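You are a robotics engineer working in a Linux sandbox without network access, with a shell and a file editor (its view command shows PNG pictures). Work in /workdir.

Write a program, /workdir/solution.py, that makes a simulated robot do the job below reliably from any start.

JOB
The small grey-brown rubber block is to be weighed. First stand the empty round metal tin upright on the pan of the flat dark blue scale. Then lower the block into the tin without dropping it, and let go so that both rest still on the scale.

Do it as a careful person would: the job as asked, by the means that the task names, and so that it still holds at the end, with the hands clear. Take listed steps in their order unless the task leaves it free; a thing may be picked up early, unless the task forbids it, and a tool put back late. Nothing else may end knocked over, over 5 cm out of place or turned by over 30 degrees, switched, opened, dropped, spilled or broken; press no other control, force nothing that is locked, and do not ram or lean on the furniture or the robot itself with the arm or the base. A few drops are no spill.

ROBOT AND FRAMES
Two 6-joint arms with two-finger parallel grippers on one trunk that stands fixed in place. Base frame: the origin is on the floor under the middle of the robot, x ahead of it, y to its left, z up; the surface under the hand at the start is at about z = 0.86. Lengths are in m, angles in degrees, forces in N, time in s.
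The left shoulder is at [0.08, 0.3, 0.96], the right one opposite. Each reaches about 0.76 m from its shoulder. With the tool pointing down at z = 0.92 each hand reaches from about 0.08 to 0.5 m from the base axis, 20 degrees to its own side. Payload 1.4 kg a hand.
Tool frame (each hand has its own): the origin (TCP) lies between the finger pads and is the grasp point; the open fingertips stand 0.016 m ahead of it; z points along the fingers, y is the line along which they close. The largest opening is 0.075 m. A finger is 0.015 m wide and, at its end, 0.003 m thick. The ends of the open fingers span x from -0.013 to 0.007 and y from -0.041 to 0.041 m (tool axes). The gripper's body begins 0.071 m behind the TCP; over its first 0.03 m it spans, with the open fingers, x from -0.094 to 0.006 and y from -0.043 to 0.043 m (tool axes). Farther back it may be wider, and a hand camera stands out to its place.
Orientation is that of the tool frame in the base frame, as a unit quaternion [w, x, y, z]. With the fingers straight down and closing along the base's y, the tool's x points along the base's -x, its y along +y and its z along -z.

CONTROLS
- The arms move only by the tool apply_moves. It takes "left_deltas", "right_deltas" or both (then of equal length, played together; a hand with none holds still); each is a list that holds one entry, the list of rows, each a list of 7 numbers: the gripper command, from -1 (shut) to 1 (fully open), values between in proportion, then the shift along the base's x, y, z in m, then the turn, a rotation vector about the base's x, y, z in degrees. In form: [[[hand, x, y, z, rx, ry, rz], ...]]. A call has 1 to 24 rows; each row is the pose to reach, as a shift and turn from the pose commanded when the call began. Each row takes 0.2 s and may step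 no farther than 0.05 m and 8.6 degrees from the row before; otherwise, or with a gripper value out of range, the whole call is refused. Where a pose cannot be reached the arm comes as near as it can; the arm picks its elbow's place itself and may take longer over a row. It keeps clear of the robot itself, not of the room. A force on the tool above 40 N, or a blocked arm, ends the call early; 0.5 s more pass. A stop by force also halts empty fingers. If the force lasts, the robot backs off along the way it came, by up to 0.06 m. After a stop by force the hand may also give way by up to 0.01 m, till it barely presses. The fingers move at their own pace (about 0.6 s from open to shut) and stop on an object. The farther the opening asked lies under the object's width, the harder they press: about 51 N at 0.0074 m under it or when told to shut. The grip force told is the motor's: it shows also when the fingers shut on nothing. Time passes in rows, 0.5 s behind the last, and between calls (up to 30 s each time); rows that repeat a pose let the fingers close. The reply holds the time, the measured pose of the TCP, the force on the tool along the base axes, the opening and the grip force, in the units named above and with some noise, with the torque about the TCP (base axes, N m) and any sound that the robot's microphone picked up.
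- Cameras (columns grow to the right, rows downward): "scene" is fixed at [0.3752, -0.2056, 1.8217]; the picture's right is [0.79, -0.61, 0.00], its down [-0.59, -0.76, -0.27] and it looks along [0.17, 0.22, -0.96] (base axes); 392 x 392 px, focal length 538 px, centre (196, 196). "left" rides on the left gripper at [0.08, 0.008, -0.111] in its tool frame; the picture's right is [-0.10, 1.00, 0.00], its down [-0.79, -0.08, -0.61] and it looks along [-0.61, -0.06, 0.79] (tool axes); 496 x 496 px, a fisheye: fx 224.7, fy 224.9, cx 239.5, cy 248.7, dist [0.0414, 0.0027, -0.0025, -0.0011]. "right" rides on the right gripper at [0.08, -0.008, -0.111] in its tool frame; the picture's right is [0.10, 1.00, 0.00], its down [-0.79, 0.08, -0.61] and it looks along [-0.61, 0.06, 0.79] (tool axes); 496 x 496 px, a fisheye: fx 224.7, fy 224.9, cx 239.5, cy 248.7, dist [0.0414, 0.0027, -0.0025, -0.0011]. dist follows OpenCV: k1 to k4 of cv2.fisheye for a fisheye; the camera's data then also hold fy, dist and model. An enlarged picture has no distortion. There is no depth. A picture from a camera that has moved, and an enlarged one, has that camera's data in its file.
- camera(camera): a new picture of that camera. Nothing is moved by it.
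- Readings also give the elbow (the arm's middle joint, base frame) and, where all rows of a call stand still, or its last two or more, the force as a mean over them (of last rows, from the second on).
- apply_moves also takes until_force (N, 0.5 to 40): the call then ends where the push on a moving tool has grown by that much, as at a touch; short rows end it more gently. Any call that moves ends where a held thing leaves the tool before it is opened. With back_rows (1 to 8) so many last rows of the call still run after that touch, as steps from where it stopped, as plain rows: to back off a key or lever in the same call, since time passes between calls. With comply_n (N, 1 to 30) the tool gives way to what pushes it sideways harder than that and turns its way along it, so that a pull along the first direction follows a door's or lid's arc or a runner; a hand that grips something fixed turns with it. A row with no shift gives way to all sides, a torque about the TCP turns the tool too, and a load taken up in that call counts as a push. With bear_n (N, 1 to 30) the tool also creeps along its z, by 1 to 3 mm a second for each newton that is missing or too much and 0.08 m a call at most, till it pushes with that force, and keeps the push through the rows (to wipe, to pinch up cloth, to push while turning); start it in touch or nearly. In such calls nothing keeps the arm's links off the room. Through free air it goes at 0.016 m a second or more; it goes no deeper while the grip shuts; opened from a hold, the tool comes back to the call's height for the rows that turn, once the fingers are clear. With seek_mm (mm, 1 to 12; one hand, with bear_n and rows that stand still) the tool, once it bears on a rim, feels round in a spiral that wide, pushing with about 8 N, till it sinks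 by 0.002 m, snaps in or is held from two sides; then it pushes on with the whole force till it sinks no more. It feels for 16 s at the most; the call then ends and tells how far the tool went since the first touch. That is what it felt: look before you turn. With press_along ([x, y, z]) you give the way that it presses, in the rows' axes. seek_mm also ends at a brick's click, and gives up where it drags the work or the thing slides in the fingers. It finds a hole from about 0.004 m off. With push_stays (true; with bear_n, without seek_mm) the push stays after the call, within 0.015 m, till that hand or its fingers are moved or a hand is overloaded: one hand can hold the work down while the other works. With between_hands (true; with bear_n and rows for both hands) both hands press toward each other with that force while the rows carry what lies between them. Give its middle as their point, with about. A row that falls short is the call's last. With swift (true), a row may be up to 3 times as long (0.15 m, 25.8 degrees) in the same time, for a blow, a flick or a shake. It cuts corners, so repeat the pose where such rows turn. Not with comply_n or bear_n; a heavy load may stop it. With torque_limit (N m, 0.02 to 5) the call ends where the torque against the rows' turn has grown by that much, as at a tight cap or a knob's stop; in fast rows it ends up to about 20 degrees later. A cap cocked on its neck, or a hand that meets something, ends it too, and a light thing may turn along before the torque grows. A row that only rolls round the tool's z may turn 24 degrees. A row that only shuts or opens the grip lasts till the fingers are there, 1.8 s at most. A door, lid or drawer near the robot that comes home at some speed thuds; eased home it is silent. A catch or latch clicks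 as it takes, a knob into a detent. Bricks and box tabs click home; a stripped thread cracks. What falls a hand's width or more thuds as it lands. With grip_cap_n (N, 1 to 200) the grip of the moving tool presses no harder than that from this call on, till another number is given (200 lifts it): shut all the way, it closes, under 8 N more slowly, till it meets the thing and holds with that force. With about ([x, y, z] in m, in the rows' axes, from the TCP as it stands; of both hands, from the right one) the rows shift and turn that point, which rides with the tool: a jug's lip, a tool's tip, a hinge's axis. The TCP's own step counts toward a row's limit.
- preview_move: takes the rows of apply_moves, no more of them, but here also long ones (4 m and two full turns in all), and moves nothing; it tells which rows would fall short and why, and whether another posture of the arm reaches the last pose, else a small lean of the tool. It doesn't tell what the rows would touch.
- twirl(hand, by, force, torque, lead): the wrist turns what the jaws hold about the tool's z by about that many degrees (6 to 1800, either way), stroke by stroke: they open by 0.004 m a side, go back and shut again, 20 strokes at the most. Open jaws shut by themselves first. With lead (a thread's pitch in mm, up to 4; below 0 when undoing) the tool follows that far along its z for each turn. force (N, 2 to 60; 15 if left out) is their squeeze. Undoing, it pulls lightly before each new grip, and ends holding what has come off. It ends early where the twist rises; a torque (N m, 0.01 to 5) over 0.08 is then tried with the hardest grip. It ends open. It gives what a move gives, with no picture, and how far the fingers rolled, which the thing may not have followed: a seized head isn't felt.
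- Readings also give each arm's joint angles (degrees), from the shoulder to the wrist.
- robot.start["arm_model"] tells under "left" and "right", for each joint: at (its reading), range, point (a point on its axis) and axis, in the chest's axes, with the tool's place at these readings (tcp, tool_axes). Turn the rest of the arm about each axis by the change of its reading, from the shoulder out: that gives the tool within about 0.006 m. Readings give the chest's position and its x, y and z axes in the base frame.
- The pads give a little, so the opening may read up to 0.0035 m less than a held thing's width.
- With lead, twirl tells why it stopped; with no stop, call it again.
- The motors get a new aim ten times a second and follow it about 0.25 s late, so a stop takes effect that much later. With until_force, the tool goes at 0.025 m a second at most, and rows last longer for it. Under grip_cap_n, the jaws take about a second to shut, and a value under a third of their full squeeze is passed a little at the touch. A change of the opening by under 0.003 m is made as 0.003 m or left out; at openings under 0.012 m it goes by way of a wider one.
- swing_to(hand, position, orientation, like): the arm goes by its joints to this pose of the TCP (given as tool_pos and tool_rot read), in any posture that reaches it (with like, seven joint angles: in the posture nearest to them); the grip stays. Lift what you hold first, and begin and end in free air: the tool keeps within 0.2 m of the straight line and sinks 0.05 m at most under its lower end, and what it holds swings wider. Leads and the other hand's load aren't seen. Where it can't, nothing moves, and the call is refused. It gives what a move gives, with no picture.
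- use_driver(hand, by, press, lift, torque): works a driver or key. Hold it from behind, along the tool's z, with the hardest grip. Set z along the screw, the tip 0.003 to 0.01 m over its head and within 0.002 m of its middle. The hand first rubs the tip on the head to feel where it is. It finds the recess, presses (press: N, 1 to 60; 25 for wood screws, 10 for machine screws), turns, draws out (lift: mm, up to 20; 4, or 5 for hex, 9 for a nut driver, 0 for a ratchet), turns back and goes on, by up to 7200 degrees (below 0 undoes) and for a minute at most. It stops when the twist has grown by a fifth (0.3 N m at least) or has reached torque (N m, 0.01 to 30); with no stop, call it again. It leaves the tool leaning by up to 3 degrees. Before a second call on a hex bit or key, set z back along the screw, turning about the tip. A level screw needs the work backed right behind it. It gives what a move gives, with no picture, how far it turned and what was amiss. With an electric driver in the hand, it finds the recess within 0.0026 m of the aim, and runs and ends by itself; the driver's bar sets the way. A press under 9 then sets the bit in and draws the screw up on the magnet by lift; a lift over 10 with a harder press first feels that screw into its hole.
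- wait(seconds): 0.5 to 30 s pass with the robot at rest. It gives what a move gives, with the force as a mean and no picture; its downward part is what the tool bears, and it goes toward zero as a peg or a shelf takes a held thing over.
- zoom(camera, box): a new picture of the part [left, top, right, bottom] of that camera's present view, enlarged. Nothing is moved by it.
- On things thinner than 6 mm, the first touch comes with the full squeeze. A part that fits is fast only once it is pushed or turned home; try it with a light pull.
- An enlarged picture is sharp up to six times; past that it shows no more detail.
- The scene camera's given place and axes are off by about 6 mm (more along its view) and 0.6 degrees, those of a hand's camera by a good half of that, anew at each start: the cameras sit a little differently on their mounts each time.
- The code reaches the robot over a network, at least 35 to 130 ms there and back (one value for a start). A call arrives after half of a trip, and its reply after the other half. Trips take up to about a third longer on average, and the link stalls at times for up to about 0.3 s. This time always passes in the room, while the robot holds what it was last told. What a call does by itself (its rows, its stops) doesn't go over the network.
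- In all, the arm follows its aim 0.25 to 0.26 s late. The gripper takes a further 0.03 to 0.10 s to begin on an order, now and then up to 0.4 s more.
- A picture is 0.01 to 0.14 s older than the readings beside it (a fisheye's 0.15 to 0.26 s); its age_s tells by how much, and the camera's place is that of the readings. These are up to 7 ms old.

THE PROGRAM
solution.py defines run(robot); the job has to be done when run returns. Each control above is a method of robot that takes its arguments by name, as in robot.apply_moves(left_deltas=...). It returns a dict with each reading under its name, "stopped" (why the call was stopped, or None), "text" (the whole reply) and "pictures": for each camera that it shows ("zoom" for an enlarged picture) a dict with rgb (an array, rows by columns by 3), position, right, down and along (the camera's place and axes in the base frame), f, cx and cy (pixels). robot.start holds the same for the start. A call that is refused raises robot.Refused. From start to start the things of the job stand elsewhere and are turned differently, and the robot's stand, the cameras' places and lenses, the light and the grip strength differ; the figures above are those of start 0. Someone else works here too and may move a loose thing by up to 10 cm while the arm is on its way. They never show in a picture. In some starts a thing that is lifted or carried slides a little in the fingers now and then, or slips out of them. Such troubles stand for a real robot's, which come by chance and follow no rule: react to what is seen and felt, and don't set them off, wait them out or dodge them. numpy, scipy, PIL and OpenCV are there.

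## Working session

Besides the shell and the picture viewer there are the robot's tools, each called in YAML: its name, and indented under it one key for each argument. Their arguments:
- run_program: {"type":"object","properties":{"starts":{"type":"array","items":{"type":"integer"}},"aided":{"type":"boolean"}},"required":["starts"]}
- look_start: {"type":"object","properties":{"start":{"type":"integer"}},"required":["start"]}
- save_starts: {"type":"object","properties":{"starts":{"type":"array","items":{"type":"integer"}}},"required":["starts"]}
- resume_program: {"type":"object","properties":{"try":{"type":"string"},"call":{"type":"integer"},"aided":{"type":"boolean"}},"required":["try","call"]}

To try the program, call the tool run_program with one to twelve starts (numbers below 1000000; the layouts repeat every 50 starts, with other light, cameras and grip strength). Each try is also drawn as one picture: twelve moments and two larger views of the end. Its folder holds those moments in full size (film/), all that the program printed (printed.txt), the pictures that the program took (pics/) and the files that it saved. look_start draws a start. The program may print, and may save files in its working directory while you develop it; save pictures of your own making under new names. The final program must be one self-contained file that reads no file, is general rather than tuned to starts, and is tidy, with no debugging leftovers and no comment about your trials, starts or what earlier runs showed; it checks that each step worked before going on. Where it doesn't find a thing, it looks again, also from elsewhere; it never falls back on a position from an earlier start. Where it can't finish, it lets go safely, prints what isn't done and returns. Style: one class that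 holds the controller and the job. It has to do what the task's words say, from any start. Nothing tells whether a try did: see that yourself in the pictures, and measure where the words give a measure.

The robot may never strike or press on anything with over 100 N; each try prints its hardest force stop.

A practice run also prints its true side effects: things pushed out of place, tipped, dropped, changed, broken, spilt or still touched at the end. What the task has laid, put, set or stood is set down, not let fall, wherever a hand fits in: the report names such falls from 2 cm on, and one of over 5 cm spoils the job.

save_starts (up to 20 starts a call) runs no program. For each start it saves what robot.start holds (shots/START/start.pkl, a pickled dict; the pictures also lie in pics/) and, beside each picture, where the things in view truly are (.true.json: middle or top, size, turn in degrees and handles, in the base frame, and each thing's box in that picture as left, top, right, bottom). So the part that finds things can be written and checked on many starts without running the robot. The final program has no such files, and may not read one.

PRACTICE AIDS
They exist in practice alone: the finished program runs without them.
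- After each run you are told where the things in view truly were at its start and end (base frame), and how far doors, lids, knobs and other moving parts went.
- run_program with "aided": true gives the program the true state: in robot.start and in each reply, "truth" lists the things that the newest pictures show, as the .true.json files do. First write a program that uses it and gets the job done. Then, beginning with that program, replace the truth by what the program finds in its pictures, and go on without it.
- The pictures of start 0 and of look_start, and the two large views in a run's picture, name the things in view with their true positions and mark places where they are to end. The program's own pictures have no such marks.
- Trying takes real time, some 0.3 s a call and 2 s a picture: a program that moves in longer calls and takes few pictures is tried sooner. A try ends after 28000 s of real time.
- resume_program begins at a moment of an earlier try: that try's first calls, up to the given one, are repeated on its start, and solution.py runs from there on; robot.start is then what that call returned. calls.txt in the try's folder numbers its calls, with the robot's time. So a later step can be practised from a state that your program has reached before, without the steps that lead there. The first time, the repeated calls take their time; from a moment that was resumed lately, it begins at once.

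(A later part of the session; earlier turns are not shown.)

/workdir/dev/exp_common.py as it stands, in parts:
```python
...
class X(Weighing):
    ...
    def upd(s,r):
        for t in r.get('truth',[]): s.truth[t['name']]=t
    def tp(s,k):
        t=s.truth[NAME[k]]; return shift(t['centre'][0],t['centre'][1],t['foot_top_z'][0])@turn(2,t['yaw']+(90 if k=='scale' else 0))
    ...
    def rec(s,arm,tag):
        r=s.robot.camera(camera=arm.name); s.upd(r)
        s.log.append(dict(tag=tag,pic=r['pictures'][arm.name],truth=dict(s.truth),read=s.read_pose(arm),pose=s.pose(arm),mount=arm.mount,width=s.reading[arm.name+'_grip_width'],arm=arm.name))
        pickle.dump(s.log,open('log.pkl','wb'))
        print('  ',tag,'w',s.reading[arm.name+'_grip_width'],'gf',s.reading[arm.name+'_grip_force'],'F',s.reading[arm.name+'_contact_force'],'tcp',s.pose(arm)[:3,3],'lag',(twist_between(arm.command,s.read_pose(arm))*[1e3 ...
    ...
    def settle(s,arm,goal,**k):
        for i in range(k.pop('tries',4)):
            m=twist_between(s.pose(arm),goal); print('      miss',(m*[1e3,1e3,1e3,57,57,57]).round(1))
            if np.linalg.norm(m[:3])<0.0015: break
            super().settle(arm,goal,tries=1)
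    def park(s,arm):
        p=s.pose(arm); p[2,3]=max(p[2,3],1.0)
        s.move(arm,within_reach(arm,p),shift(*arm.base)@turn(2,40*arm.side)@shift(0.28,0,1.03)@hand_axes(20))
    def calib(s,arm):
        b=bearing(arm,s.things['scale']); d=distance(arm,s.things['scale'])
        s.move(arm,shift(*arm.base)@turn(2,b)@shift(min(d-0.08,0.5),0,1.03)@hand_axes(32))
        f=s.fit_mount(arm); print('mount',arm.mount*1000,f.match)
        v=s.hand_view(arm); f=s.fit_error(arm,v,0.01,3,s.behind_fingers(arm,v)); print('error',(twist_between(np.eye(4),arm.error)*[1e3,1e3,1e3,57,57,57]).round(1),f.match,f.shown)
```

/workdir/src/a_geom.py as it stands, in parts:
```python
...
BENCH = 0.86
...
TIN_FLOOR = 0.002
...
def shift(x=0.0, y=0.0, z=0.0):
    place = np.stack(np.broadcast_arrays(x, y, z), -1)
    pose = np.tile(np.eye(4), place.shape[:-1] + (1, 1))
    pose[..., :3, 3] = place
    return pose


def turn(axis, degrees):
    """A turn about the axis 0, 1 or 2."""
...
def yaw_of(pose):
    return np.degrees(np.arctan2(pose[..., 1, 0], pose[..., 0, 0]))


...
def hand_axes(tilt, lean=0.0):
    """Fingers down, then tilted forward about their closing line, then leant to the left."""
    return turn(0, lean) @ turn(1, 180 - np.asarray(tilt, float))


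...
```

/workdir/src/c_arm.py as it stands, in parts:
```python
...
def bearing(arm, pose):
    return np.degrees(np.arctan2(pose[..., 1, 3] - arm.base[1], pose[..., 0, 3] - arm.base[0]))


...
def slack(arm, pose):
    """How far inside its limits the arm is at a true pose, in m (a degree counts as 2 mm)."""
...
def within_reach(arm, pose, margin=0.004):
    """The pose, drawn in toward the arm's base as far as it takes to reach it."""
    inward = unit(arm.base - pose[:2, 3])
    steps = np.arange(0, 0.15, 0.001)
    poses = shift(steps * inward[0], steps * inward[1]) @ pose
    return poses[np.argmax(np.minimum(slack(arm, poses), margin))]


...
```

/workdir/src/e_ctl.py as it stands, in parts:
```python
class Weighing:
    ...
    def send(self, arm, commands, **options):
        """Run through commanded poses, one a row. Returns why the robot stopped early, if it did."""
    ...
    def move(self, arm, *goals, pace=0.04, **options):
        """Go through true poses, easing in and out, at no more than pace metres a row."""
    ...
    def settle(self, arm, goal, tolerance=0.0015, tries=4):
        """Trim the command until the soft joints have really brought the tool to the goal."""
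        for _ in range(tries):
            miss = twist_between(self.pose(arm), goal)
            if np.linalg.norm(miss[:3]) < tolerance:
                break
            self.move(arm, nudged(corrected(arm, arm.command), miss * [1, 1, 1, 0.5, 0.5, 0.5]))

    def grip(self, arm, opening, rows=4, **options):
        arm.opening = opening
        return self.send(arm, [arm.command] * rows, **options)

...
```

View /workdir/runs/005_start0/film.png

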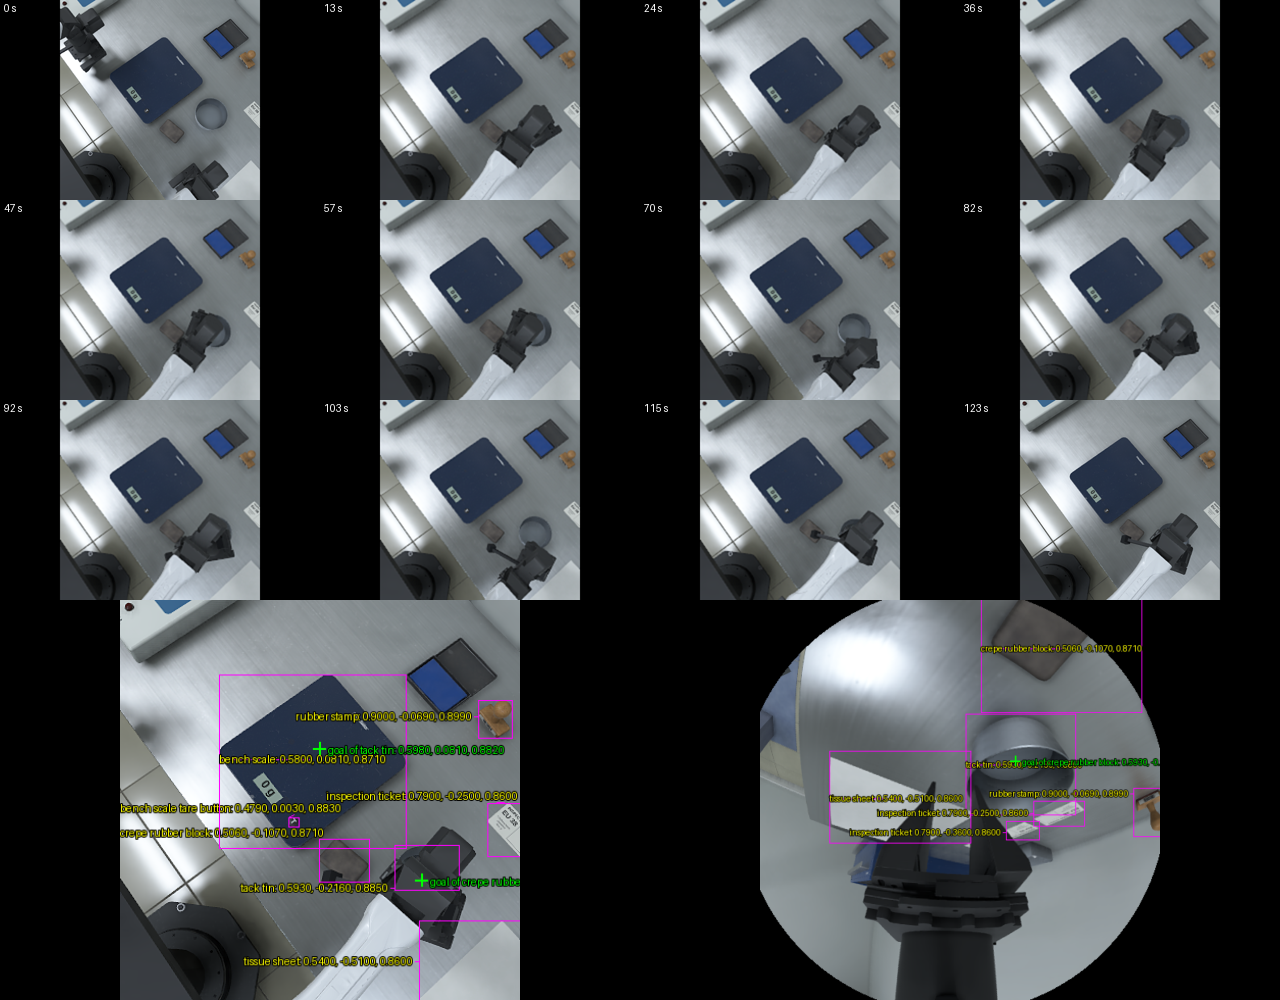

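```bash
cd /workdir && cat runs/005_start0/printed.txt | cut -c1-330 | head -70; cat dev/sheet.py; cat dev/t_scene.py; cat shots/0/pics/000_scene.true.json
```

```text
mount [ 3.048  -2.379   1.9119] 0.7051157869270387
error [-0.6  6.6  6.1 -1.5 -2.5 -2.2] 0.5549958279682503 1.0
== tilt 45 lean 0 tin [ 0.647 -0.147  0.86 ]
slack 0.04919861597241065 0.04919861597241065
      miss [ 1.1 -1.1 -9.8 -0.2  0.6 -0.4]
      miss [-0.7 -0.5  0.2 -0.1  0.5 -0.2]
   pre w 0.04 gf 0.0 F [-0.3, 0.8, 1.6] tcp [ 0.618  -0.1979  0.9565] lag [-0.5  1.6  9.6  0.3 -0.8  0.4] [('tin', [0.612, -0.196, 0.885], 0, 0.86), ('block', [0.506, -0.107, 0.871], 0, 0.86)]
      miss [ 3.4 -2.9 -8.1 -0.  -0.3  0.1]
      miss [-0.5 -0.4 -0.   0.  -0.   0.4]
   at w 0.04 gf 0.1 F [-4.3, -1.3, 0.2] tcp [ 0.6425 -0.2004  0.902 ] lag [-3.   3.3  4.2  0.   0.2 -0.4] [('tin', [0.613, -0.197, 0.885], 0, 0.86), ('block', [0.506, -0.107, 0.871], 0, 0.86)]
   shut w 0.0 gf 39.8 F [1.8, -0.2, 1.1] tcp [ 0.6452 -0.2003  0.9028] lag [-0.3  3.4  5.  -0.2 -0.7  0. ] [('tin', [0.613, -0.197, 0.885], 0, 0.86), ('block', [0.506, -0.107, 0.871], 0, 0.86)]
   up w 0.0 gf 39.8 F [1.9, -0.4, -1.4] tcp [ 0.6318 -0.2016  0.9315] lag [ -0.2  -0.9 -10.5  -0.2   0.4   0.2] [('tin', [0.613, -0.197, 0.885], 0, 0.86), ('block', [0.506, -0.107, 0.871], 0, 0.86)]
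      miss [ 0.2 -0.6 -7.9  0.   0.9 -0.2]
      miss [ 0.1 -0.8  0.6  0.1  0.3 -0.2]
   near w 0.0 gf 39.2 F [-3.5, -0.9, 0.0] tcp [ 0.6418 -0.2     0.9094] lag [-0.4  1.3  7.4 -0.1 -0.8  0.3] [('tin', [0.613, -0.197, 0.885], 0, 0.86), ('block', [0.506, -0.107, 0.871], 0, 0.86)]
   down w 0.0 gf 39.1 F [-1.9, -0.3, 0.7] tcp [ 0.6425 -0.1999  0.9061] lag [ 0.3  1.4  8.1 -0.1 -0.7  0.3] [('tin', [0.613, -0.197, 0.885], 0, 0.86), ('block', [0.506, -0.107, 0.871], 0, 0.86)]
   down w 0.0 gf 39.2 F [0.4, 0.1, 1.8] tcp [ 0.6425 -0.2     0.9029] lag [ 0.3  1.3  8.9 -0.  -0.7  0.2] [('tin', [0.613, -0.197, 0.885], 0, 0.86), ('block', [0.506, -0.107, 0.871], 0, 0.86)]
   down w 0.0 gf 38.7 F [0.0, -0.4, 2.7] tcp [ 0.6421 -0.2003  0.899 ] lag [-0.1  1.   9.  -0.  -0.7  0.2] [('tin', [0.613, -0.197, 0.885], 0, 0.86), ('block', [0.506, -0.107, 0.871], 0, 0.86)]
   down w 0.0 gf 39.4 F [0.6, 0.8, 2.3] tcp [ 0.6429 -0.2004  0.8959] lag [ 0.6  0.9  9.9 -0.  -0.8  0.2] [('tin', [0.613, -0.197, 0.885], 0, 0.86), ('block', [0.506, -0.107, 0.871], 0, 0.86)]
   open w 0.0299 gf 0.0 F [0.4, 0.9, 1.6] tcp [ 0.6427 -0.2004  0.8948] lag [ 0.4  0.9  8.8 -0.  -0.8  0.2] [('tin', [0.613, -0.197, 0.885], 0, 0.86), ('block', [0.506, -0.107, 0.871], 0, 0.86)]
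   off w 0.0299 gf 0.1 F [5.9, 0.7, 0.7] tcp [ 0.619  -0.1984  0.9418] lag [ 1.  -0.4 -7.6 -0.1  0.4  0.3] [('tin', [0.613, -0.197, 0.885], 0, 0.86), ('block', [0.506, -0.107, 0.871], 0, 0.86)]
== tilt 45 lean 0 tin [ 0.613 -0.197  0.86 ]
slack 0.08747698720758051 0.08747698720758051
      miss [-1.8 -0.7  0.7  0.2  0.1  0.4]
      miss [-1.9 -0.6  0.5  0.2  0.1  0.2]
      miss [ 0.2  0.   1.8 -0.  -0.4  0.1]
      miss [ 1.5  0.6  3.3  0.1 -0.4 -0.1]
   pre w 0.04 gf 0.0 F [-0.4, 0.3, -2.9] tcp [ 0.5618 -0.1635  0.9535] lag [-0.8  0.1 -9.5 -0.2  0.8 -0.2] [('tin', [0.613, -0.197, 0.885], 0, 0.86), ('block', [0.506, -0.107, 0.871], 0, 0.86)]
      miss [ 0.4  2.  -7.4 -0.1  0.4 -0.5]
      miss [-1.8 -1.5 -3.2  0.1  0.5  0.1]
      miss [ 0.5 -0.4  1.4  0.2  0.2  0.1]
   at w 0.04 gf 0.0 F [1.0, -0.8, 2.0] tcp [ 0.5851 -0.1501  0.9006] lag [ 0.8 -0.3  5.3 -0.  -0.6  0.1] [('tin', [0.613, -0.197, 0.885], 0, 0.86), ('block', [0.506, -0.107, 0.871], 0, 0.86)]
   shut w 0.0055 gf 51.1 F [-3.2, -0.8, 0.9] tcp [ 0.5883 -0.1508  0.9031] lag [ 4.  -1.   7.8 -0.4 -1.5 -0. ] [('tin', [0.616, -0.198, 0.887], 2, 0.86), ('block', [0.506, -0.107, 0.871], 0, 0.86)]
   up w 0.0049 gf 50.8 F [-1.2, -0.1, -3.3] tcp [ 0.5721 -0.1531  0.9284] lag [ -3.6  -2.7 -13.6  -0.5   1.5  -0. ] [('tin', [0.598, -0.2, 0.908], 6, 0.875), ('block', [0.506, -0.107, 0.871], 0, 0.86)]
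      miss [ 0.8  0.9 -3.5  0.1 -0.1  0.2]
      miss [ 0.5  0.   0.2  0.1 -0.1  0.1]
   near w 0.0049 gf 51.5 F [0.2, -0.3, 0.3] tcp [ 0.5851 -0.1505  0.9098] lag [-1.4 -1.   3.4 -0.1  0.2 -0.2] [('tin', [0.611, -0.196, 0.89], 6, 0.858), ('block', [0.506, -0.107, 0.871], 0, 0.86)]
   down w 0.0049 gf 51.0 F [0.0, 0.9, 1.2] tcp [ 0.5871 -0.15    0.9095] lag [ 0.6 -0.5  7.1 -0.  -0.3 -0.2] [('tin', [0.613, -0.196, 0.89], 5, 0.858), ('block', [0.506, -0.107, 0.871], 0, 0.86)]
   down w 0.0049 gf 51.7 F [-0.2, 0.1, 2.3] tcp [ 0.5894 -0.15    0.9089] lag [ 2.9 -0.5 10.5  0.1 -1.1 -0.2] [('tin', [0.615, -0.195, 0.89], 5, 0.858), ('block', [0.506, -0.107, 0.871], 0, 0.86)]
   down w 0.0049 gf 50.8 F [0.4, -0.5, 3.0] tcp [ 0.5911 -0.1494  0.9082] lag [ 4.6  0.1 13.8  0.2 -1.7 -0.1] [('tin', [0.618, -0.195, 0.89], 5, 0.859), ('block', [0.506, -0.107, 0.871], 0, 0.86)]
   down w 0.0049 gf 50.8 F [0.8, 0.0, 3.3] tcp [ 0.593  -0.1484  0.9075] lag [ 6.5  1.1 17.1  0.2 -2.4 -0.1] [('tin', [0.62, -0.195, 0.89], 5, 0.859), ('block', [0.506, -0.107, 0.871], 0, 0.86)]
   open w 0.0299 gf 0.1 F [-1.1, 0.0, 2.6] tcp [ 0.5901 -0.1487  0.9023] lag [ 3.6  0.8 11.9  0.1 -2.  -0.1] [('tin', [0.62, -0.195, 0.885], 0, 0.86), ('block', [0.506, -0.107, 0.871], 0, 0.86)]
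   off w 0.0299 gf 0.0 F [0.2, 0.7, -2.5] tcp [ 0.5673 -0.1599  0.9459] lag [ -0.6   1.4 -10.4  -0.4   1.3   0. ] [('tin', [0.62, -0.195, 0.885], 0, 0.86), ('block', [0.506, -0.107, 0.871], 0, 0.86)]
== tilt 40 lean 20 tin [ 0.62  -0.195  0.86 ]
slack 0.10590293322270705 0.06198875119368147
      miss [-0.1 -2.8 -0.8 -0.   0.1 -0.6]
      miss [ 0.   0.5 -0.   0.2  0.  -0. ]
   pre w 0.04 gf 0.1 F [2.2, 0.0, 1.8] tcp [ 0.5694 -0.2395  0.9572] lag [-0.   2.2  0.9 -0.1 -0.1  0.3] [('tin', [0.62, -0.195, 0.885], 0, 0.86), ('block', [0.506, -0.107, 0.871], 0, 0.86)]
      miss [ 1.4 -0.3 -8.6 -0.   0.1 -0. ]
      miss [-2.2 -0.4 -3.8 -0.1  0.5 -0. ]
      miss [ 0.9  0.1  2.7 -0.1  0.2 -0. ]
      miss [ 1.6 -0.1  3.3  0.1 -0.2  0.1]
   at w 0.04 gf 0.1 F [-8.4, -0.4, -1.5] tcp [ 0.594  -0.2404  0.9024] lag [-1.4  2.4  3.   0.1 -0.4  0.1] [('tin', [0.62, -0.195, 0.885], 0, 0.86), ('block', [0.506, -0.107, 0.871], 0, 0.86)]
   shut w 0.0038 gf 50.5 F [-4.9, -1.4, 0.0] tcp [ 0.5944 -0.2409  0.9028] lag [-1.   1.9  3.4  0.1 -0.5  0. ] [('tin', [0.624, -0.198, 0.897], 14, 0.857), ('block', [0.506, -0.107, 0.871], 0, 0.86)]
   up w 0.0038 gf 51.2 F [-6.3, -1.2, -1.7] tcp [ 0.5797 -0.2426  0.9427] lag [-3.8 -0.6  0.7  0.3  0.4 -0.4] [('tin', [0.607, -0.204, 0.918], 6, 0.885), ('block', [0.506, -0.107, 0.871], 0, 0.86)]
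      miss [ 2.7 -0.6 -4.6 -0.3 -0.1  0.2]
      miss [-2.3 -0.8 -3.3 -0.3  0.6 -0.1]
      miss [-4.8 -0.7 -2.3 -0.2  1.4 -0.2]
      miss [-5.3 -1.3 -0.8 -0.4  1.9 -0.2]
   near w 0.0038 gf 50.7 F [6.6, 1.5, 2.3] tcp [ 0.5975 -0.2399  0.9106] lag [13.5  5.6 11.8  1.5 -3.7 -0.2] [('tin', [0.626, -0.2, 0.888], 4, 0.859), ('block', [0.506, -0.107, 0.871], 0, 0.86)]
   down w 0.0038 gf 51.3 F [3.5, 1.1, 3.1] tcp [ 0.5975 -0.2404  0.9102] lag [13.5  5.1 15.4  1.5 -3.7 -0.4] [('tin', [0.626, -0.2, 0.888], 4, 0.859), ('block', [0.506, -0.107, 0.871], 0, 0.86)]
   down w 0.0038 gf 51.2 F [5.6, 1.0, 4.1] tcp [ 0.5981 -0.2406  0.9088] lag [14.1  4.9 18.   1.5 -4.  -0.3] [('tin', [0.627, -0.2, 0.888], 3, 0.859), ('block', [0.506, -0.107, 0.871], 0, 0.86)]
   down w 0.0041 gf 50.8 F [5.7, 0.8, 4.3] tcp [ 0.599  -0.2407  0.9067] lag [15.   4.8 19.9  1.6 -4.5 -0.3] [('tin', [0.628, -0.2, 0.887], 2, 0.86), ('block', [0.506, -0.107, 0.871], 0, 0.86)]
   down w 0.0041 gf 51.2 F [3.4, -0.1, 4.9] tcp [ 0.5992 -0.2399  0.9052] lag [15.2  5.6 22.4  1.7 -4.8 -0.3] [('tin', [0.629, -0.199, 0.886], 1, 0.86), ('block', [0.506, -0.107, 0.871], 0, 0.86)]
   open w 0.0302 gf 0.1 F [-4.4, -0.9, 0.4] tcp [ 0.5869 -0.243   0.8936] lag [ 2.8  2.5 10.8  0.6 -1.7 -0.1] [('tin', [0.624, -0.202, 0.885], 0, 0.86), ('block', [0.506, -0.107, 0.871], 0, 0.86)]
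   off w 0.0302 gf 0.0 F [1.5, -0.6, -1.7] tcp [ 0.5656 -0.2338  0.9417] lag [-1.9 -2.  -8.7 -0.1  1.   0.1] [('tin', [0.615, -0.204, 0.885], 0, 0.86), ('block', [0.506, -0.107, 0.871], 0, 0.86)]
== tilt 20 lean 35 tin [ 0.615 -0.204  0.86 ]
slack 0.09154189383603734 -0.005575670257543522
      miss [-1.1 -2.3 -3.7  0.5  0.1 -0.4]
      miss [ 1.9  1.4  4.2  0.2 -0.4  0. ]
import sys,pickle,numpy as np,cv2
def sheet(ims,name,cols=4,size=392,labels=None):
    out=[]
    for i,im in enumerate(ims):
        im=cv2.resize(np.ascontiguousarray(im[:,:,::-1]),(size,size),interpolation=cv2.INTER_AREA)
        cv2.putText(im,str(labels[i] if labels else i),(4,16),0,0.5,(0,255,255),1); out.append(im)
    while len(out)%cols: out.append(np.zeros_like(out[0]))
    cv2.imwrite(name,np.vstack([np.hstack(out[k:k+cols]) for k in range(0,len(out),cols)]))
def pic(d): return list(d['pictures'].values())[0]
import sys,pickle,json,time; sys.path.insert(0,'dev')
exec(open('src/a_geom.py').read()+open('src/b_vision.py').read())
NAME={'scale':'bench scale','tin':'tack tin','block':'crepe rubber block'}
for i in range(35):
    d=pickle.load(open(f'shots/{i}/start.pkl','rb')); T={t['name']:t for t in json.load(open(f'shots/{i}/pics/000_scene.true.json'))['things']}
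    v=make_view(d['pictures']['scene']); s=f'{i:2d}'; t0=time.time()
    pl=plan_view(v,BENCH,0.01); ref=np.median(redness(pl.rgb)[(pl.free>0)&(pl.x>0.45)])
    for k in NAME:
        F=[fit(v,k,shift(x,y,BENCH)@turn(2,a),loose([0.003,0.003,0.004],[0,0,0 if k=='tin' else 3])) for x,y,a in candidates(v,k,1 if k=='scale' else 3)]
        F.sort(key=lambda f:-f.match); f=F[0]
        e=(f.pose[:3,3]-np.r_[T[NAME[k]]['centre'][:2],BENCH])*1000
        s+=f" | {k} {e.round(0)} {(yaw_of(f.pose)-T[NAME[k]]['yaw']+45)%90-45 if k!='tin' else 0:.1f} "+' '.join(f"{g.match:.2f}({tint_of(v,g.pose,SIZE[k][:2]*0.3,0.022)-ref:.2f})" for g in F)
    print(s,round(time.time()-t0,1))
{"time_s": 0.0, "things": [{"name": "tack tin", "centre": [0.647, -0.147, 0.885], "size": [0.112, 0.109, 0.05], "yaw": -3.0, "tilt": 0, "foot_top_z": [0.86, 0.91], "box": [265, 192, 329, 256]}, {"name": "bench scale pan", "top": [0.598, 0.081, 0.882], "size": [0.216, 0.19], "yaw": -90.0}, {"name": "crepe rubber block", "centre": [0.506, -0.107, 0.871], "size": [0.078, 0.052, 0.022], "yaw": 101.0, "tilt": 0, "foot_top_z": [0.86, 0.882], "box": [195, 234, 244, 281]}, {"name": "tissue sheet", "centre": [0.54, -0.51, 0.86], "corners": [[0.402, -0.367, 0.86], [0.418, -0.667, 0.86], [0.678, -0.653, 0.86], [0.662, -0.353, 0.86]], "top_z": 0.86, "own_corners": [[0.678, -0.653, 0.86], [0.662, -0.353, 0.86], [0.402, -0.367, 0.86], [0.418, -0.667, 0.86]], "lies_open": 1.0, "box": [305, 314, 392, 392]}, {"name": "bench scale", "centre": [0.58, 0.081, 0.871], "size": [0.24, 0.27, 0.022], "yaw": -90.0, "tilt": 0, "foot_top_z": [0.86, 0.882], "box": [97, 73, 280, 243]}, {"name": "bench scale tare button", "centre": [0.479, 0.003, 0.883], "handles": [[0.479, 0.003, 0.885]], "moves": "slides", "axis": [0.0, 0.0, -1.0], "now":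 -0.0, "shut_open": [0.0, 0.002], "box": [165, 213, 175, 222]}, {"name": "inspection ticket", "centre": [0.79, -0.25, 0.86], "size": [0.09, 0.055, 0.001], "yaw": -89.0, "tilt": 0, "foot_top_z": [0.86, 0.861], "box": [360, 199, 392, 251]}, {"name": "inspection ticket", "centre": [0.79, -0.47, 0.86], "size": [0.09, 0.055, 0.001], "yaw": -89.0, "tilt": 0, "foot_top_z": [0.86, 0.861]}]}
```

```bash
cd /workdir && cat > dev/exp2.py <<'EOF'
def run(robot):
    s=X(robot); L,R=s.arms
    s.park(L); s.park(R); s.calib(R)
    def look():
        s.upd(robot.camera(camera='scene')); s.upd(robot.camera(camera='right'))
    def bgrasp(tilt,dx):
        b=s.tp('block'); y=yaw_of(b); be=bearing(R,b); y=be+(y-be+90)%180-90
        return shift(*b[:3,3])@turn(2,y), shift(dx,0,0.007)@hand_axes(tilt)@shift(0,0,-0.016)
    for tilt,dx in((20,0.003),(32,0.012),(42,0.022)):
        R.opening=0.075
        for k in range(2):
            look(); B,rel=bgrasp(tilt,dx); G=B@rel
            pre=within_reach(R,shift(0,0,0.07)@G)
            s.move(R,within_reach(R,shift(0,0,0.03)@pre),pre)
        print('== tilt',tilt,'slack',slack(R,G), 'yaw',yaw_of(B)-bearing(R,B))
        s.settle(R,pre); s.rec(R,'pre')
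        s.move(R,shift(0,0,0.01)@G,pace=0.015); s.settle(R,G); s.rec(R,'at')
        s.grip(R,0); s.rec(R,'shut')
        s.move(R,shift(0,0,0.09)@G,pace=0.02); s.rec(R,'up')
        look(); tin=s.tp('tin'); P=shift(*tin[:3,3])@turn(2,bearing(R,tin))@shift(0,0,TIN_FLOOR)@rel
        print('slack',slack(R,P),slack(R,shift(0,0,0.07)@P))
        s.move(R,within_reach(R,shift(0,0,0.085)@P)); s.rec(R,'over')
        s.move(R,shift(0,0,0.062)@P,pace=0.015); s.settle(R,shift(0,0,0.062)@P); s.rec(R,'above')
        for k in range(5):
            s.send(R,[shift(0,0,-0.004*i)@R.command for i in(1,2,3,3,3)]); s.rec(R,'down')
        for k in range(3):
            s.send(R,[shift(0,0,-0.004)@R.command]*3); s.rec(R,'down')
        s.grip(R,0.060); s.rec(R,'open')
        s.grip(R,0); s.rec(R,'shut')
        s.send(R,[shift(0,0,0.01*i)@R.command for i in range(1,11)]); s.rec(R,'out')
        B2=shift(0.45,-0.2,BENCH)@turn(2,10)
        s.move(R,shift(0,0,0.09)@B2@rel); s.move(R,shift(0,0,0.0)@B2@rel,pace=0.015); s.settle(R,B2@rel,tries=2); s.grip(R,0.075); s.rec(R,'back')
        s.move(R,shift(0,0,0.09)@B2@rel)
EOF
sed -i "s/m=twist_between(s.pose(arm),goal); print('      miss',(m\*\[1e3,1e3,1e3,57,57,57\]).round(1))/m=twist_between(s.pose(arm),goal)/" dev/exp_common.py
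cat src/a_geom.py src/b_vision.py src/c_arm.py src/e_ctl.py dev/exp_common.py dev/exp2.py > solution.py; python -c "import solution"; for i in $(seq 0 34); do python - <<EOF
import json,numpy as np
T={t['name']:t for t in json.load(open('shots/$i/pics/000_scene.true.json'))['things']}
t=T['tack tin']['centre'];b=T['crepe rubber block'];s=T['bench scale']['centre']
f=lambda p,y:np.hypot(p[0]-0.06,p[1]-y)
print($i,'tin',t[:2],'R%.2f L%.2f'%(f(t,-.3),f(t,.3)),'block',b['centre'][:2],b['yaw'],'R%.2f L%.2f'%(f(b['centre'],-.3),f(b['centre'],.3)),'pan',[round(s[0]+.018,3),s[1]],'R%.2f L%.2f'%(f([s[0]+.018,s[1]],-.3),f([s[0]+.018,s[1]],.3)))
EOF
done
```

```text
0 tin [0.647, -0.147] R0.61 L0.74 block [0.506, -0.107] 101.0 R0.49 L0.60 pan [0.598, 0.081] R0.66 L0.58
1 tin [0.595, -0.143] R0.56 L0.69 block [0.434, -0.03] -158.0 R0.46 L0.50 pan [0.532, 0.15] R0.65 L0.50
2 tin [0.64, -0.043] R0.63 L0.67 block [0.376, -0.115] -77.0 R0.37 L0.52 pan [0.538, 0.15] R0.66 L0.50
3 tin [0.678, -0.207] R0.62 L0.80 block [0.475, -0.186] 138.0 R0.43 L0.64 pan [0.57, 0.05] R0.62 L0.57
4 tin [0.603, -0.209] R0.55 L0.74 block [0.388, -0.221] 136.0 R0.34 L0.62 pan [0.548, -0.008] R0.57 L0.58
5 tin [0.688, -0.153] R0.64 L0.77 block [0.479, -0.235] -146.0 R0.42 L0.68 pan [0.551, 0.1] R0.63 L0.53
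6 tin [0.594, 0.002] R0.61 L0.61 block [0.404, -0.091] -58.0 R0.40 L0.52 pan [0.548, 0.229] R0.72 L0.49
7 tin [0.729, -0.105] R0.70 L0.78 block [0.409, -0.15] 123.0 R0.38 L0.57 pan [0.548, 0.128] R0.65 L0.52
8 tin [0.625, -0.019] R0.63 L0.65 block [0.464, -0.006] 67.0 R0.50 L0.51 pan [0.598, 0.262] R0.78 L0.54
9 tin [0.716, -0.195] R0.66 L0.82 block [0.494, -0.113] 167.0 R0.47 L0.60 pan [0.694, 0.1] R0.75 L0.66
10 tin [0.708, -0.062] R0.69 L0.74 block [0.431, -0.066] 31.0 R0.44 L0.52 pan [0.548, 0.184] R0.69 L0.50
11 tin [0.683, -0.072] R0.66 L0.73 block [0.382, -0.038] -88.0 R0.42 L0.47 pan [0.598, 0.229] R0.75 L0.54
12 tin [0.662, -0.019] R0.66 L0.68 block [0.386, 0.031] -111.0 R0.46 L0.42 pan [0.548, 0.263] R0.75 L0.49
13 tin [0.623, -0.067] R0.61 L0.67 block [0.376, -0.008] 38.0 R0.43 L0.44 pan [0.548, 0.235] R0.72 L0.49
14 tin [0.563, -0.066] R0.55 L0.62 block [0.381, -0.157] 12.0 R0.35 L0.56 pan [0.492, 0.15] R0.62 L0.46
15 tin [0.569, -0.059] R0.56 L0.62 block [0.434, -0.053] -137.0 R0.45 L0.51 pan [0.564, 0.15] R0.68 L0.53
16 tin [0.622, -0.081] R0.60 L0.68 block [0.473, -0.044] -175.0 R0.49 L0.54 pan [0.548, 0.129] R0.65 L0.52
17 tin [0.735, -0.09] R0.71 L0.78 block [0.425, -0.126] 93.0 R0.40 L0.56 pan [0.598, 0.178] R0.72 L0.55
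18 tin [0.616, -0.211] R0.56 L0.76 block [0.465, -0.146] -95.0 R0.43 L0.60 pan [0.598, 0.131] R0.69 L0.56
19 tin [0.449, -0.228] R0.40 L0.66 block [0.391, -0.109] -174.0 R0.38 L0.53 pan [0.452, 0.1] R0.56 L0.44
20 tin [0.515, -0.269] R0.46 L0.73 block [0.396, -0.258] -154.0 R0.34 L0.65 pan [0.598, -0.04] R0.60 L0.64
21 tin [0.69, -0.138] R0.65 L0.77 block [0.528, -0.069] 67.0 R0.52 L0.60 pan [0.598, 0.143] R0.70 L0.56
22 tin [0.74, -0.212] R0.69 L0.85 block [0.545, -0.255] -58.0 R0.49 L0.74 pan [0.648, 0.014] R0.67 L0.65
23 tin [0.654, -0.115] R0.62 L0.72 block [0.515, -0.136] 90.0 R0.48 L0.63 pan [0.56, 0.1] R0.64 L0.54
24 tin [0.665, -0.029] R0.66 L0.69 block [0.484, 0.048] 22.0 R0.55 L0.49 pan [0.648, 0.311] R0.85 L0.59
25 tin [0.662, -0.058] R0.65 L0.70 block [0.524, -0.105] -160.0 R0.50 L0.62 pan [0.598, 0.164] R0.71 L0.55
26 tin [0.655, -0.265] R0.60 L0.82 block [0.374, -0.249] -92.0 R0.32 L0.63 pan [0.598, -0.05] R0.59 L0.64
27 tin [0.674, -0.078] R0.65 L0.72 block [0.408, -0.139] -26.0 R0.38 L0.56 pan [0.598, 0.119] R0.68 L0.57
28 tin [0.682, -0.174] R0.63 L0.78 block [0.443, -0.184] 16.0 R0.40 L0.62 pan [0.648, 0.033] R0.68 L0.65
29 tin [0.587, -0.156] R0.55 L0.70 block [0.439, -0.093] -172.0 R0.43 L0.55 pan [0.548, 0.167] R0.68 L0.51
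30 tin [0.662, -0.035] R0.66 L0.69 block [0.503, -0.005] -112.0 R0.53 L0.54 pan [0.548, 0.191] R0.69 L0.50
31 tin [0.592, -0.164] R0.55 L0.71 block [0.415, -0.14] 170.0 R0.39 L0.57 pan [0.598, 0.032] R0.63 L0.60
32 tin [0.646, -0.091] R0.62 L0.70 block [0.504, -0.175] 29.0 R0.46 L0.65 pan [0.548, 0.14] R0.66 L0.51
33 tin [0.556, -0.212] R0.50 L0.71 block [0.332, -0.228] 74.0 R0.28 L0.59 pan [0.548, -0.011] R0.57 L0.58
34 tin [0.638, -0.076] R0.62 L0.69 block [0.568, 0.043] -178.0 R0.61 L0.57 pan [0.598, 0.206] R0.74 L0.55
```

run_program:
  starts: [19]
  aided: true

```text
start 19: the program ran to its end; ended at 162 s after 173 calls; force stops 1, the hardest at 43 N; side effects: none; picture: runs/006_start19/film.png
truly, at the start (base frame, m): tack tin middle [0.449, -0.228, 0.885], turned -27.0 degrees; bench scale pan top [0.452, 0.1, 0.882], turned -90.0 degrees; crepe rubber block middle [0.391, -0.109, 0.871], turned -174.0 degrees; bench scale middle [0.434, 0.1, 0.871], turned -90.0 degrees; tissue sheet middle [0.49, -0.46, 0.86], its own corners [[0.628, -0.603, 0.86], [0.612, -0.303, 0.86], [0.352, -0.317, 0.86], [0.368, -0.617, 0.86]], 100% lying open; bench scale tare button middle [0.333, 0.022, 0.883], slid to -0.0 (shut 0.0, open 0.002); ink pad middle [0.754, 0.07, 0.868], turned -90.0 degrees; inspection ticket middle [0.74, -0.31, 0.86], turned -87.0 degrees; inspection ticket middle [0.74, -0.2, 0.86], turned -89.0 degrees
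truly, at the end (base frame, m): tack tin middle [0.56, -0.184, 0.885], turned -29.0 degrees; bench scale pan top [0.452, 0.1, 0.882], turned -90.0 degrees; crepe rubber block middle [0.443, -0.196, 0.886], turned 9.0 degrees; bench scale tare button middle [0.333, 0.022, 0.883], slid to -0.0 (shut 0.0, open 0.002); tissue sheet middle [0.49, -0.46, 0.86], its own corners [[0.628, -0.603, 0.86], [0.612, -0.303, 0.86], [0.352, -0.317, 0.86], [0.368, -0.617, 0.86]], 100% lying open; inspection ticket middle [0.74, -0.2, 0.86], turned -89.0 degrees; bench scale middle [0.434, 0.1, 0.871], turned -90.0 degrees; inspection ticket middle [0.74, -0.31, 0.86], turned -87.0 degrees; rubber stamp middle [0.754, -0.05, 0.899], turned -95.0 degrees; inspection ticket middle [0.74, -0.42, 0.86], turned -89.0 degrees; ink pad middle [0.754, 0.07, 0.868], turned -90.0 degrees; desiccant sachet middle [0.861, -0.359, 0.87]
truly, parts that move: bench scale tare button slides from 0 (shut) to 2 (open) mm: -0 at the start, -0 to -0 on the way, -0 at the end

EXTRA {'stops so far': '2, the hardest at 43 N'}
   down w 0.0192 gf 59.3 F [0.4, 0.7, 1.5] tcp [ 0.5779 -0.183   0.901 ] lag [-11.8  -0.5 -14.   -0.1   0.2  -0.1] [('tin', [0.565, -0.185, 0.885], 0, 0.86), ('block', [0.559, -0.184, 0.909], 90, 0.883)]
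EXTRA {'stops so far': '2, the hardest at 43 N'}
   down w 0.0192 gf 58.3 F [-0.1, 0.9, 1.1] tcp [ 0.5784 -0.1827  0.8889] lag [-11.3  -0.2 -14.1  -0.1   0.1  -0.2] [('tin', [0.565, -0.185, 0.885], 0, 0.86), ('block', [0.56, -0.184, 0.897], 90, 0.871)]
EXTRA {'stops so far': '2, the hardest at 43 N'}
   down w 0.0192 gf 58.9 F [0.7, 0.0, 0.4] tcp [ 0.577  -0.1832  0.8839] lag [-12.7  -0.7 -15.1  -0.2   0.4  -0.1] [('tin', [0.565, -0.185, 0.885], 0, 0.86), ('block', [0.558, -0.184, 0.892], 90, 0.865)]
EXTRA {'stops so far': '2, the hardest at 43 N'}
   down w 0.0192 gf 59.1 F [0.4, 1.3, 2.1] tcp [ 0.5786 -0.1827  0.8821] lag [-11.1  -0.2 -12.9  -0.1  -0.1  -0.2] [('tin', [0.565, -0.185, 0.885], 0, 0.86), ('block', [0.56, -0.184, 0.89], 90, 0.864)]
EXTRA {'stops so far': '2, the hardest at 43 N'}
   down w 0.0192 gf 59.4 F [-0.3, 0.6, 2.7] tcp [ 0.5796 -0.1827  0.8819] lag [-10.1  -0.2  -9.1   0.1  -0.6  -0.2] [('tin', [0.566, -0.184, 0.885], 0, 0.86), ('block', [0.561, -0.183, 0.89], 90, 0.864)]
EXTRA {'stops so far': '2, the hardest at 43 N'}
   open w 0.0581 gf 0.1 F [1.5, -0.5, 3.5] tcp [ 0.5826 -0.1826  0.8842] lag [-7.1 -0.1 -6.8 -0.  -1.4 -0.2] [('tin', [0.567, -0.182, 0.885], 0, 0.86), ('block', [0.562, -0.181, 0.89], 90, 0.864)]
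EXTRA {'stops so far': '2, the hardest at 43 N'}
   shut w 0.0192 gf 59.2 F [-2.2, 0.0, 2.1] tcp [ 0.582  -0.1822  0.8826] lag [-7.7  0.3 -8.4  0.2 -1.3  0.1] [('tin', [0.567, -0.183, 0.885], 0, 0.86), ('block', [0.562, -0.183, 0.89], 90, 0.864)]
EXTRA {'stops so far': '2, the hardest at 43 N'}
   out w 0.0192 gf 58.4 F [0.7, -0.9, -3.5] tcp [ 0.576  -0.1834  0.9585] lag [-13.7  -0.9 -32.5  -0.6   1.9   0.2] [('tin', [0.56, -0.184, 0.885], 0, 0.86), ('block', [0.556, -0.184, 0.967], 90, 0.938)]
EXTRA {'stops so far': '2, the hardest at 43 N'}
EXTRA {'stops so far': '2, the hardest at 43 N'}
EXTRA {'stops so far': '2, the hardest at 43 N'}
EXTRA {'stops so far': '2, the hardest at 43 N'}
EXTRA {'stops so far': '2, the hardest at 43 N'}
   back w 0.0746 gf 0.1 F [-0.2, 0.2, 0.6] tcp [ 0.4623 -0.1971  0.8779] lag [-4.1  1.7 -4.1  0.9 -2.8  0.2] [('tin', [0.56, -0.184, 0.885], 0, 0.86), ('block', [0.443, -0.196, 0.886], 90, 0.86)]
EXTRA {'stops so far': '2, the hardest at 43 N'}
```

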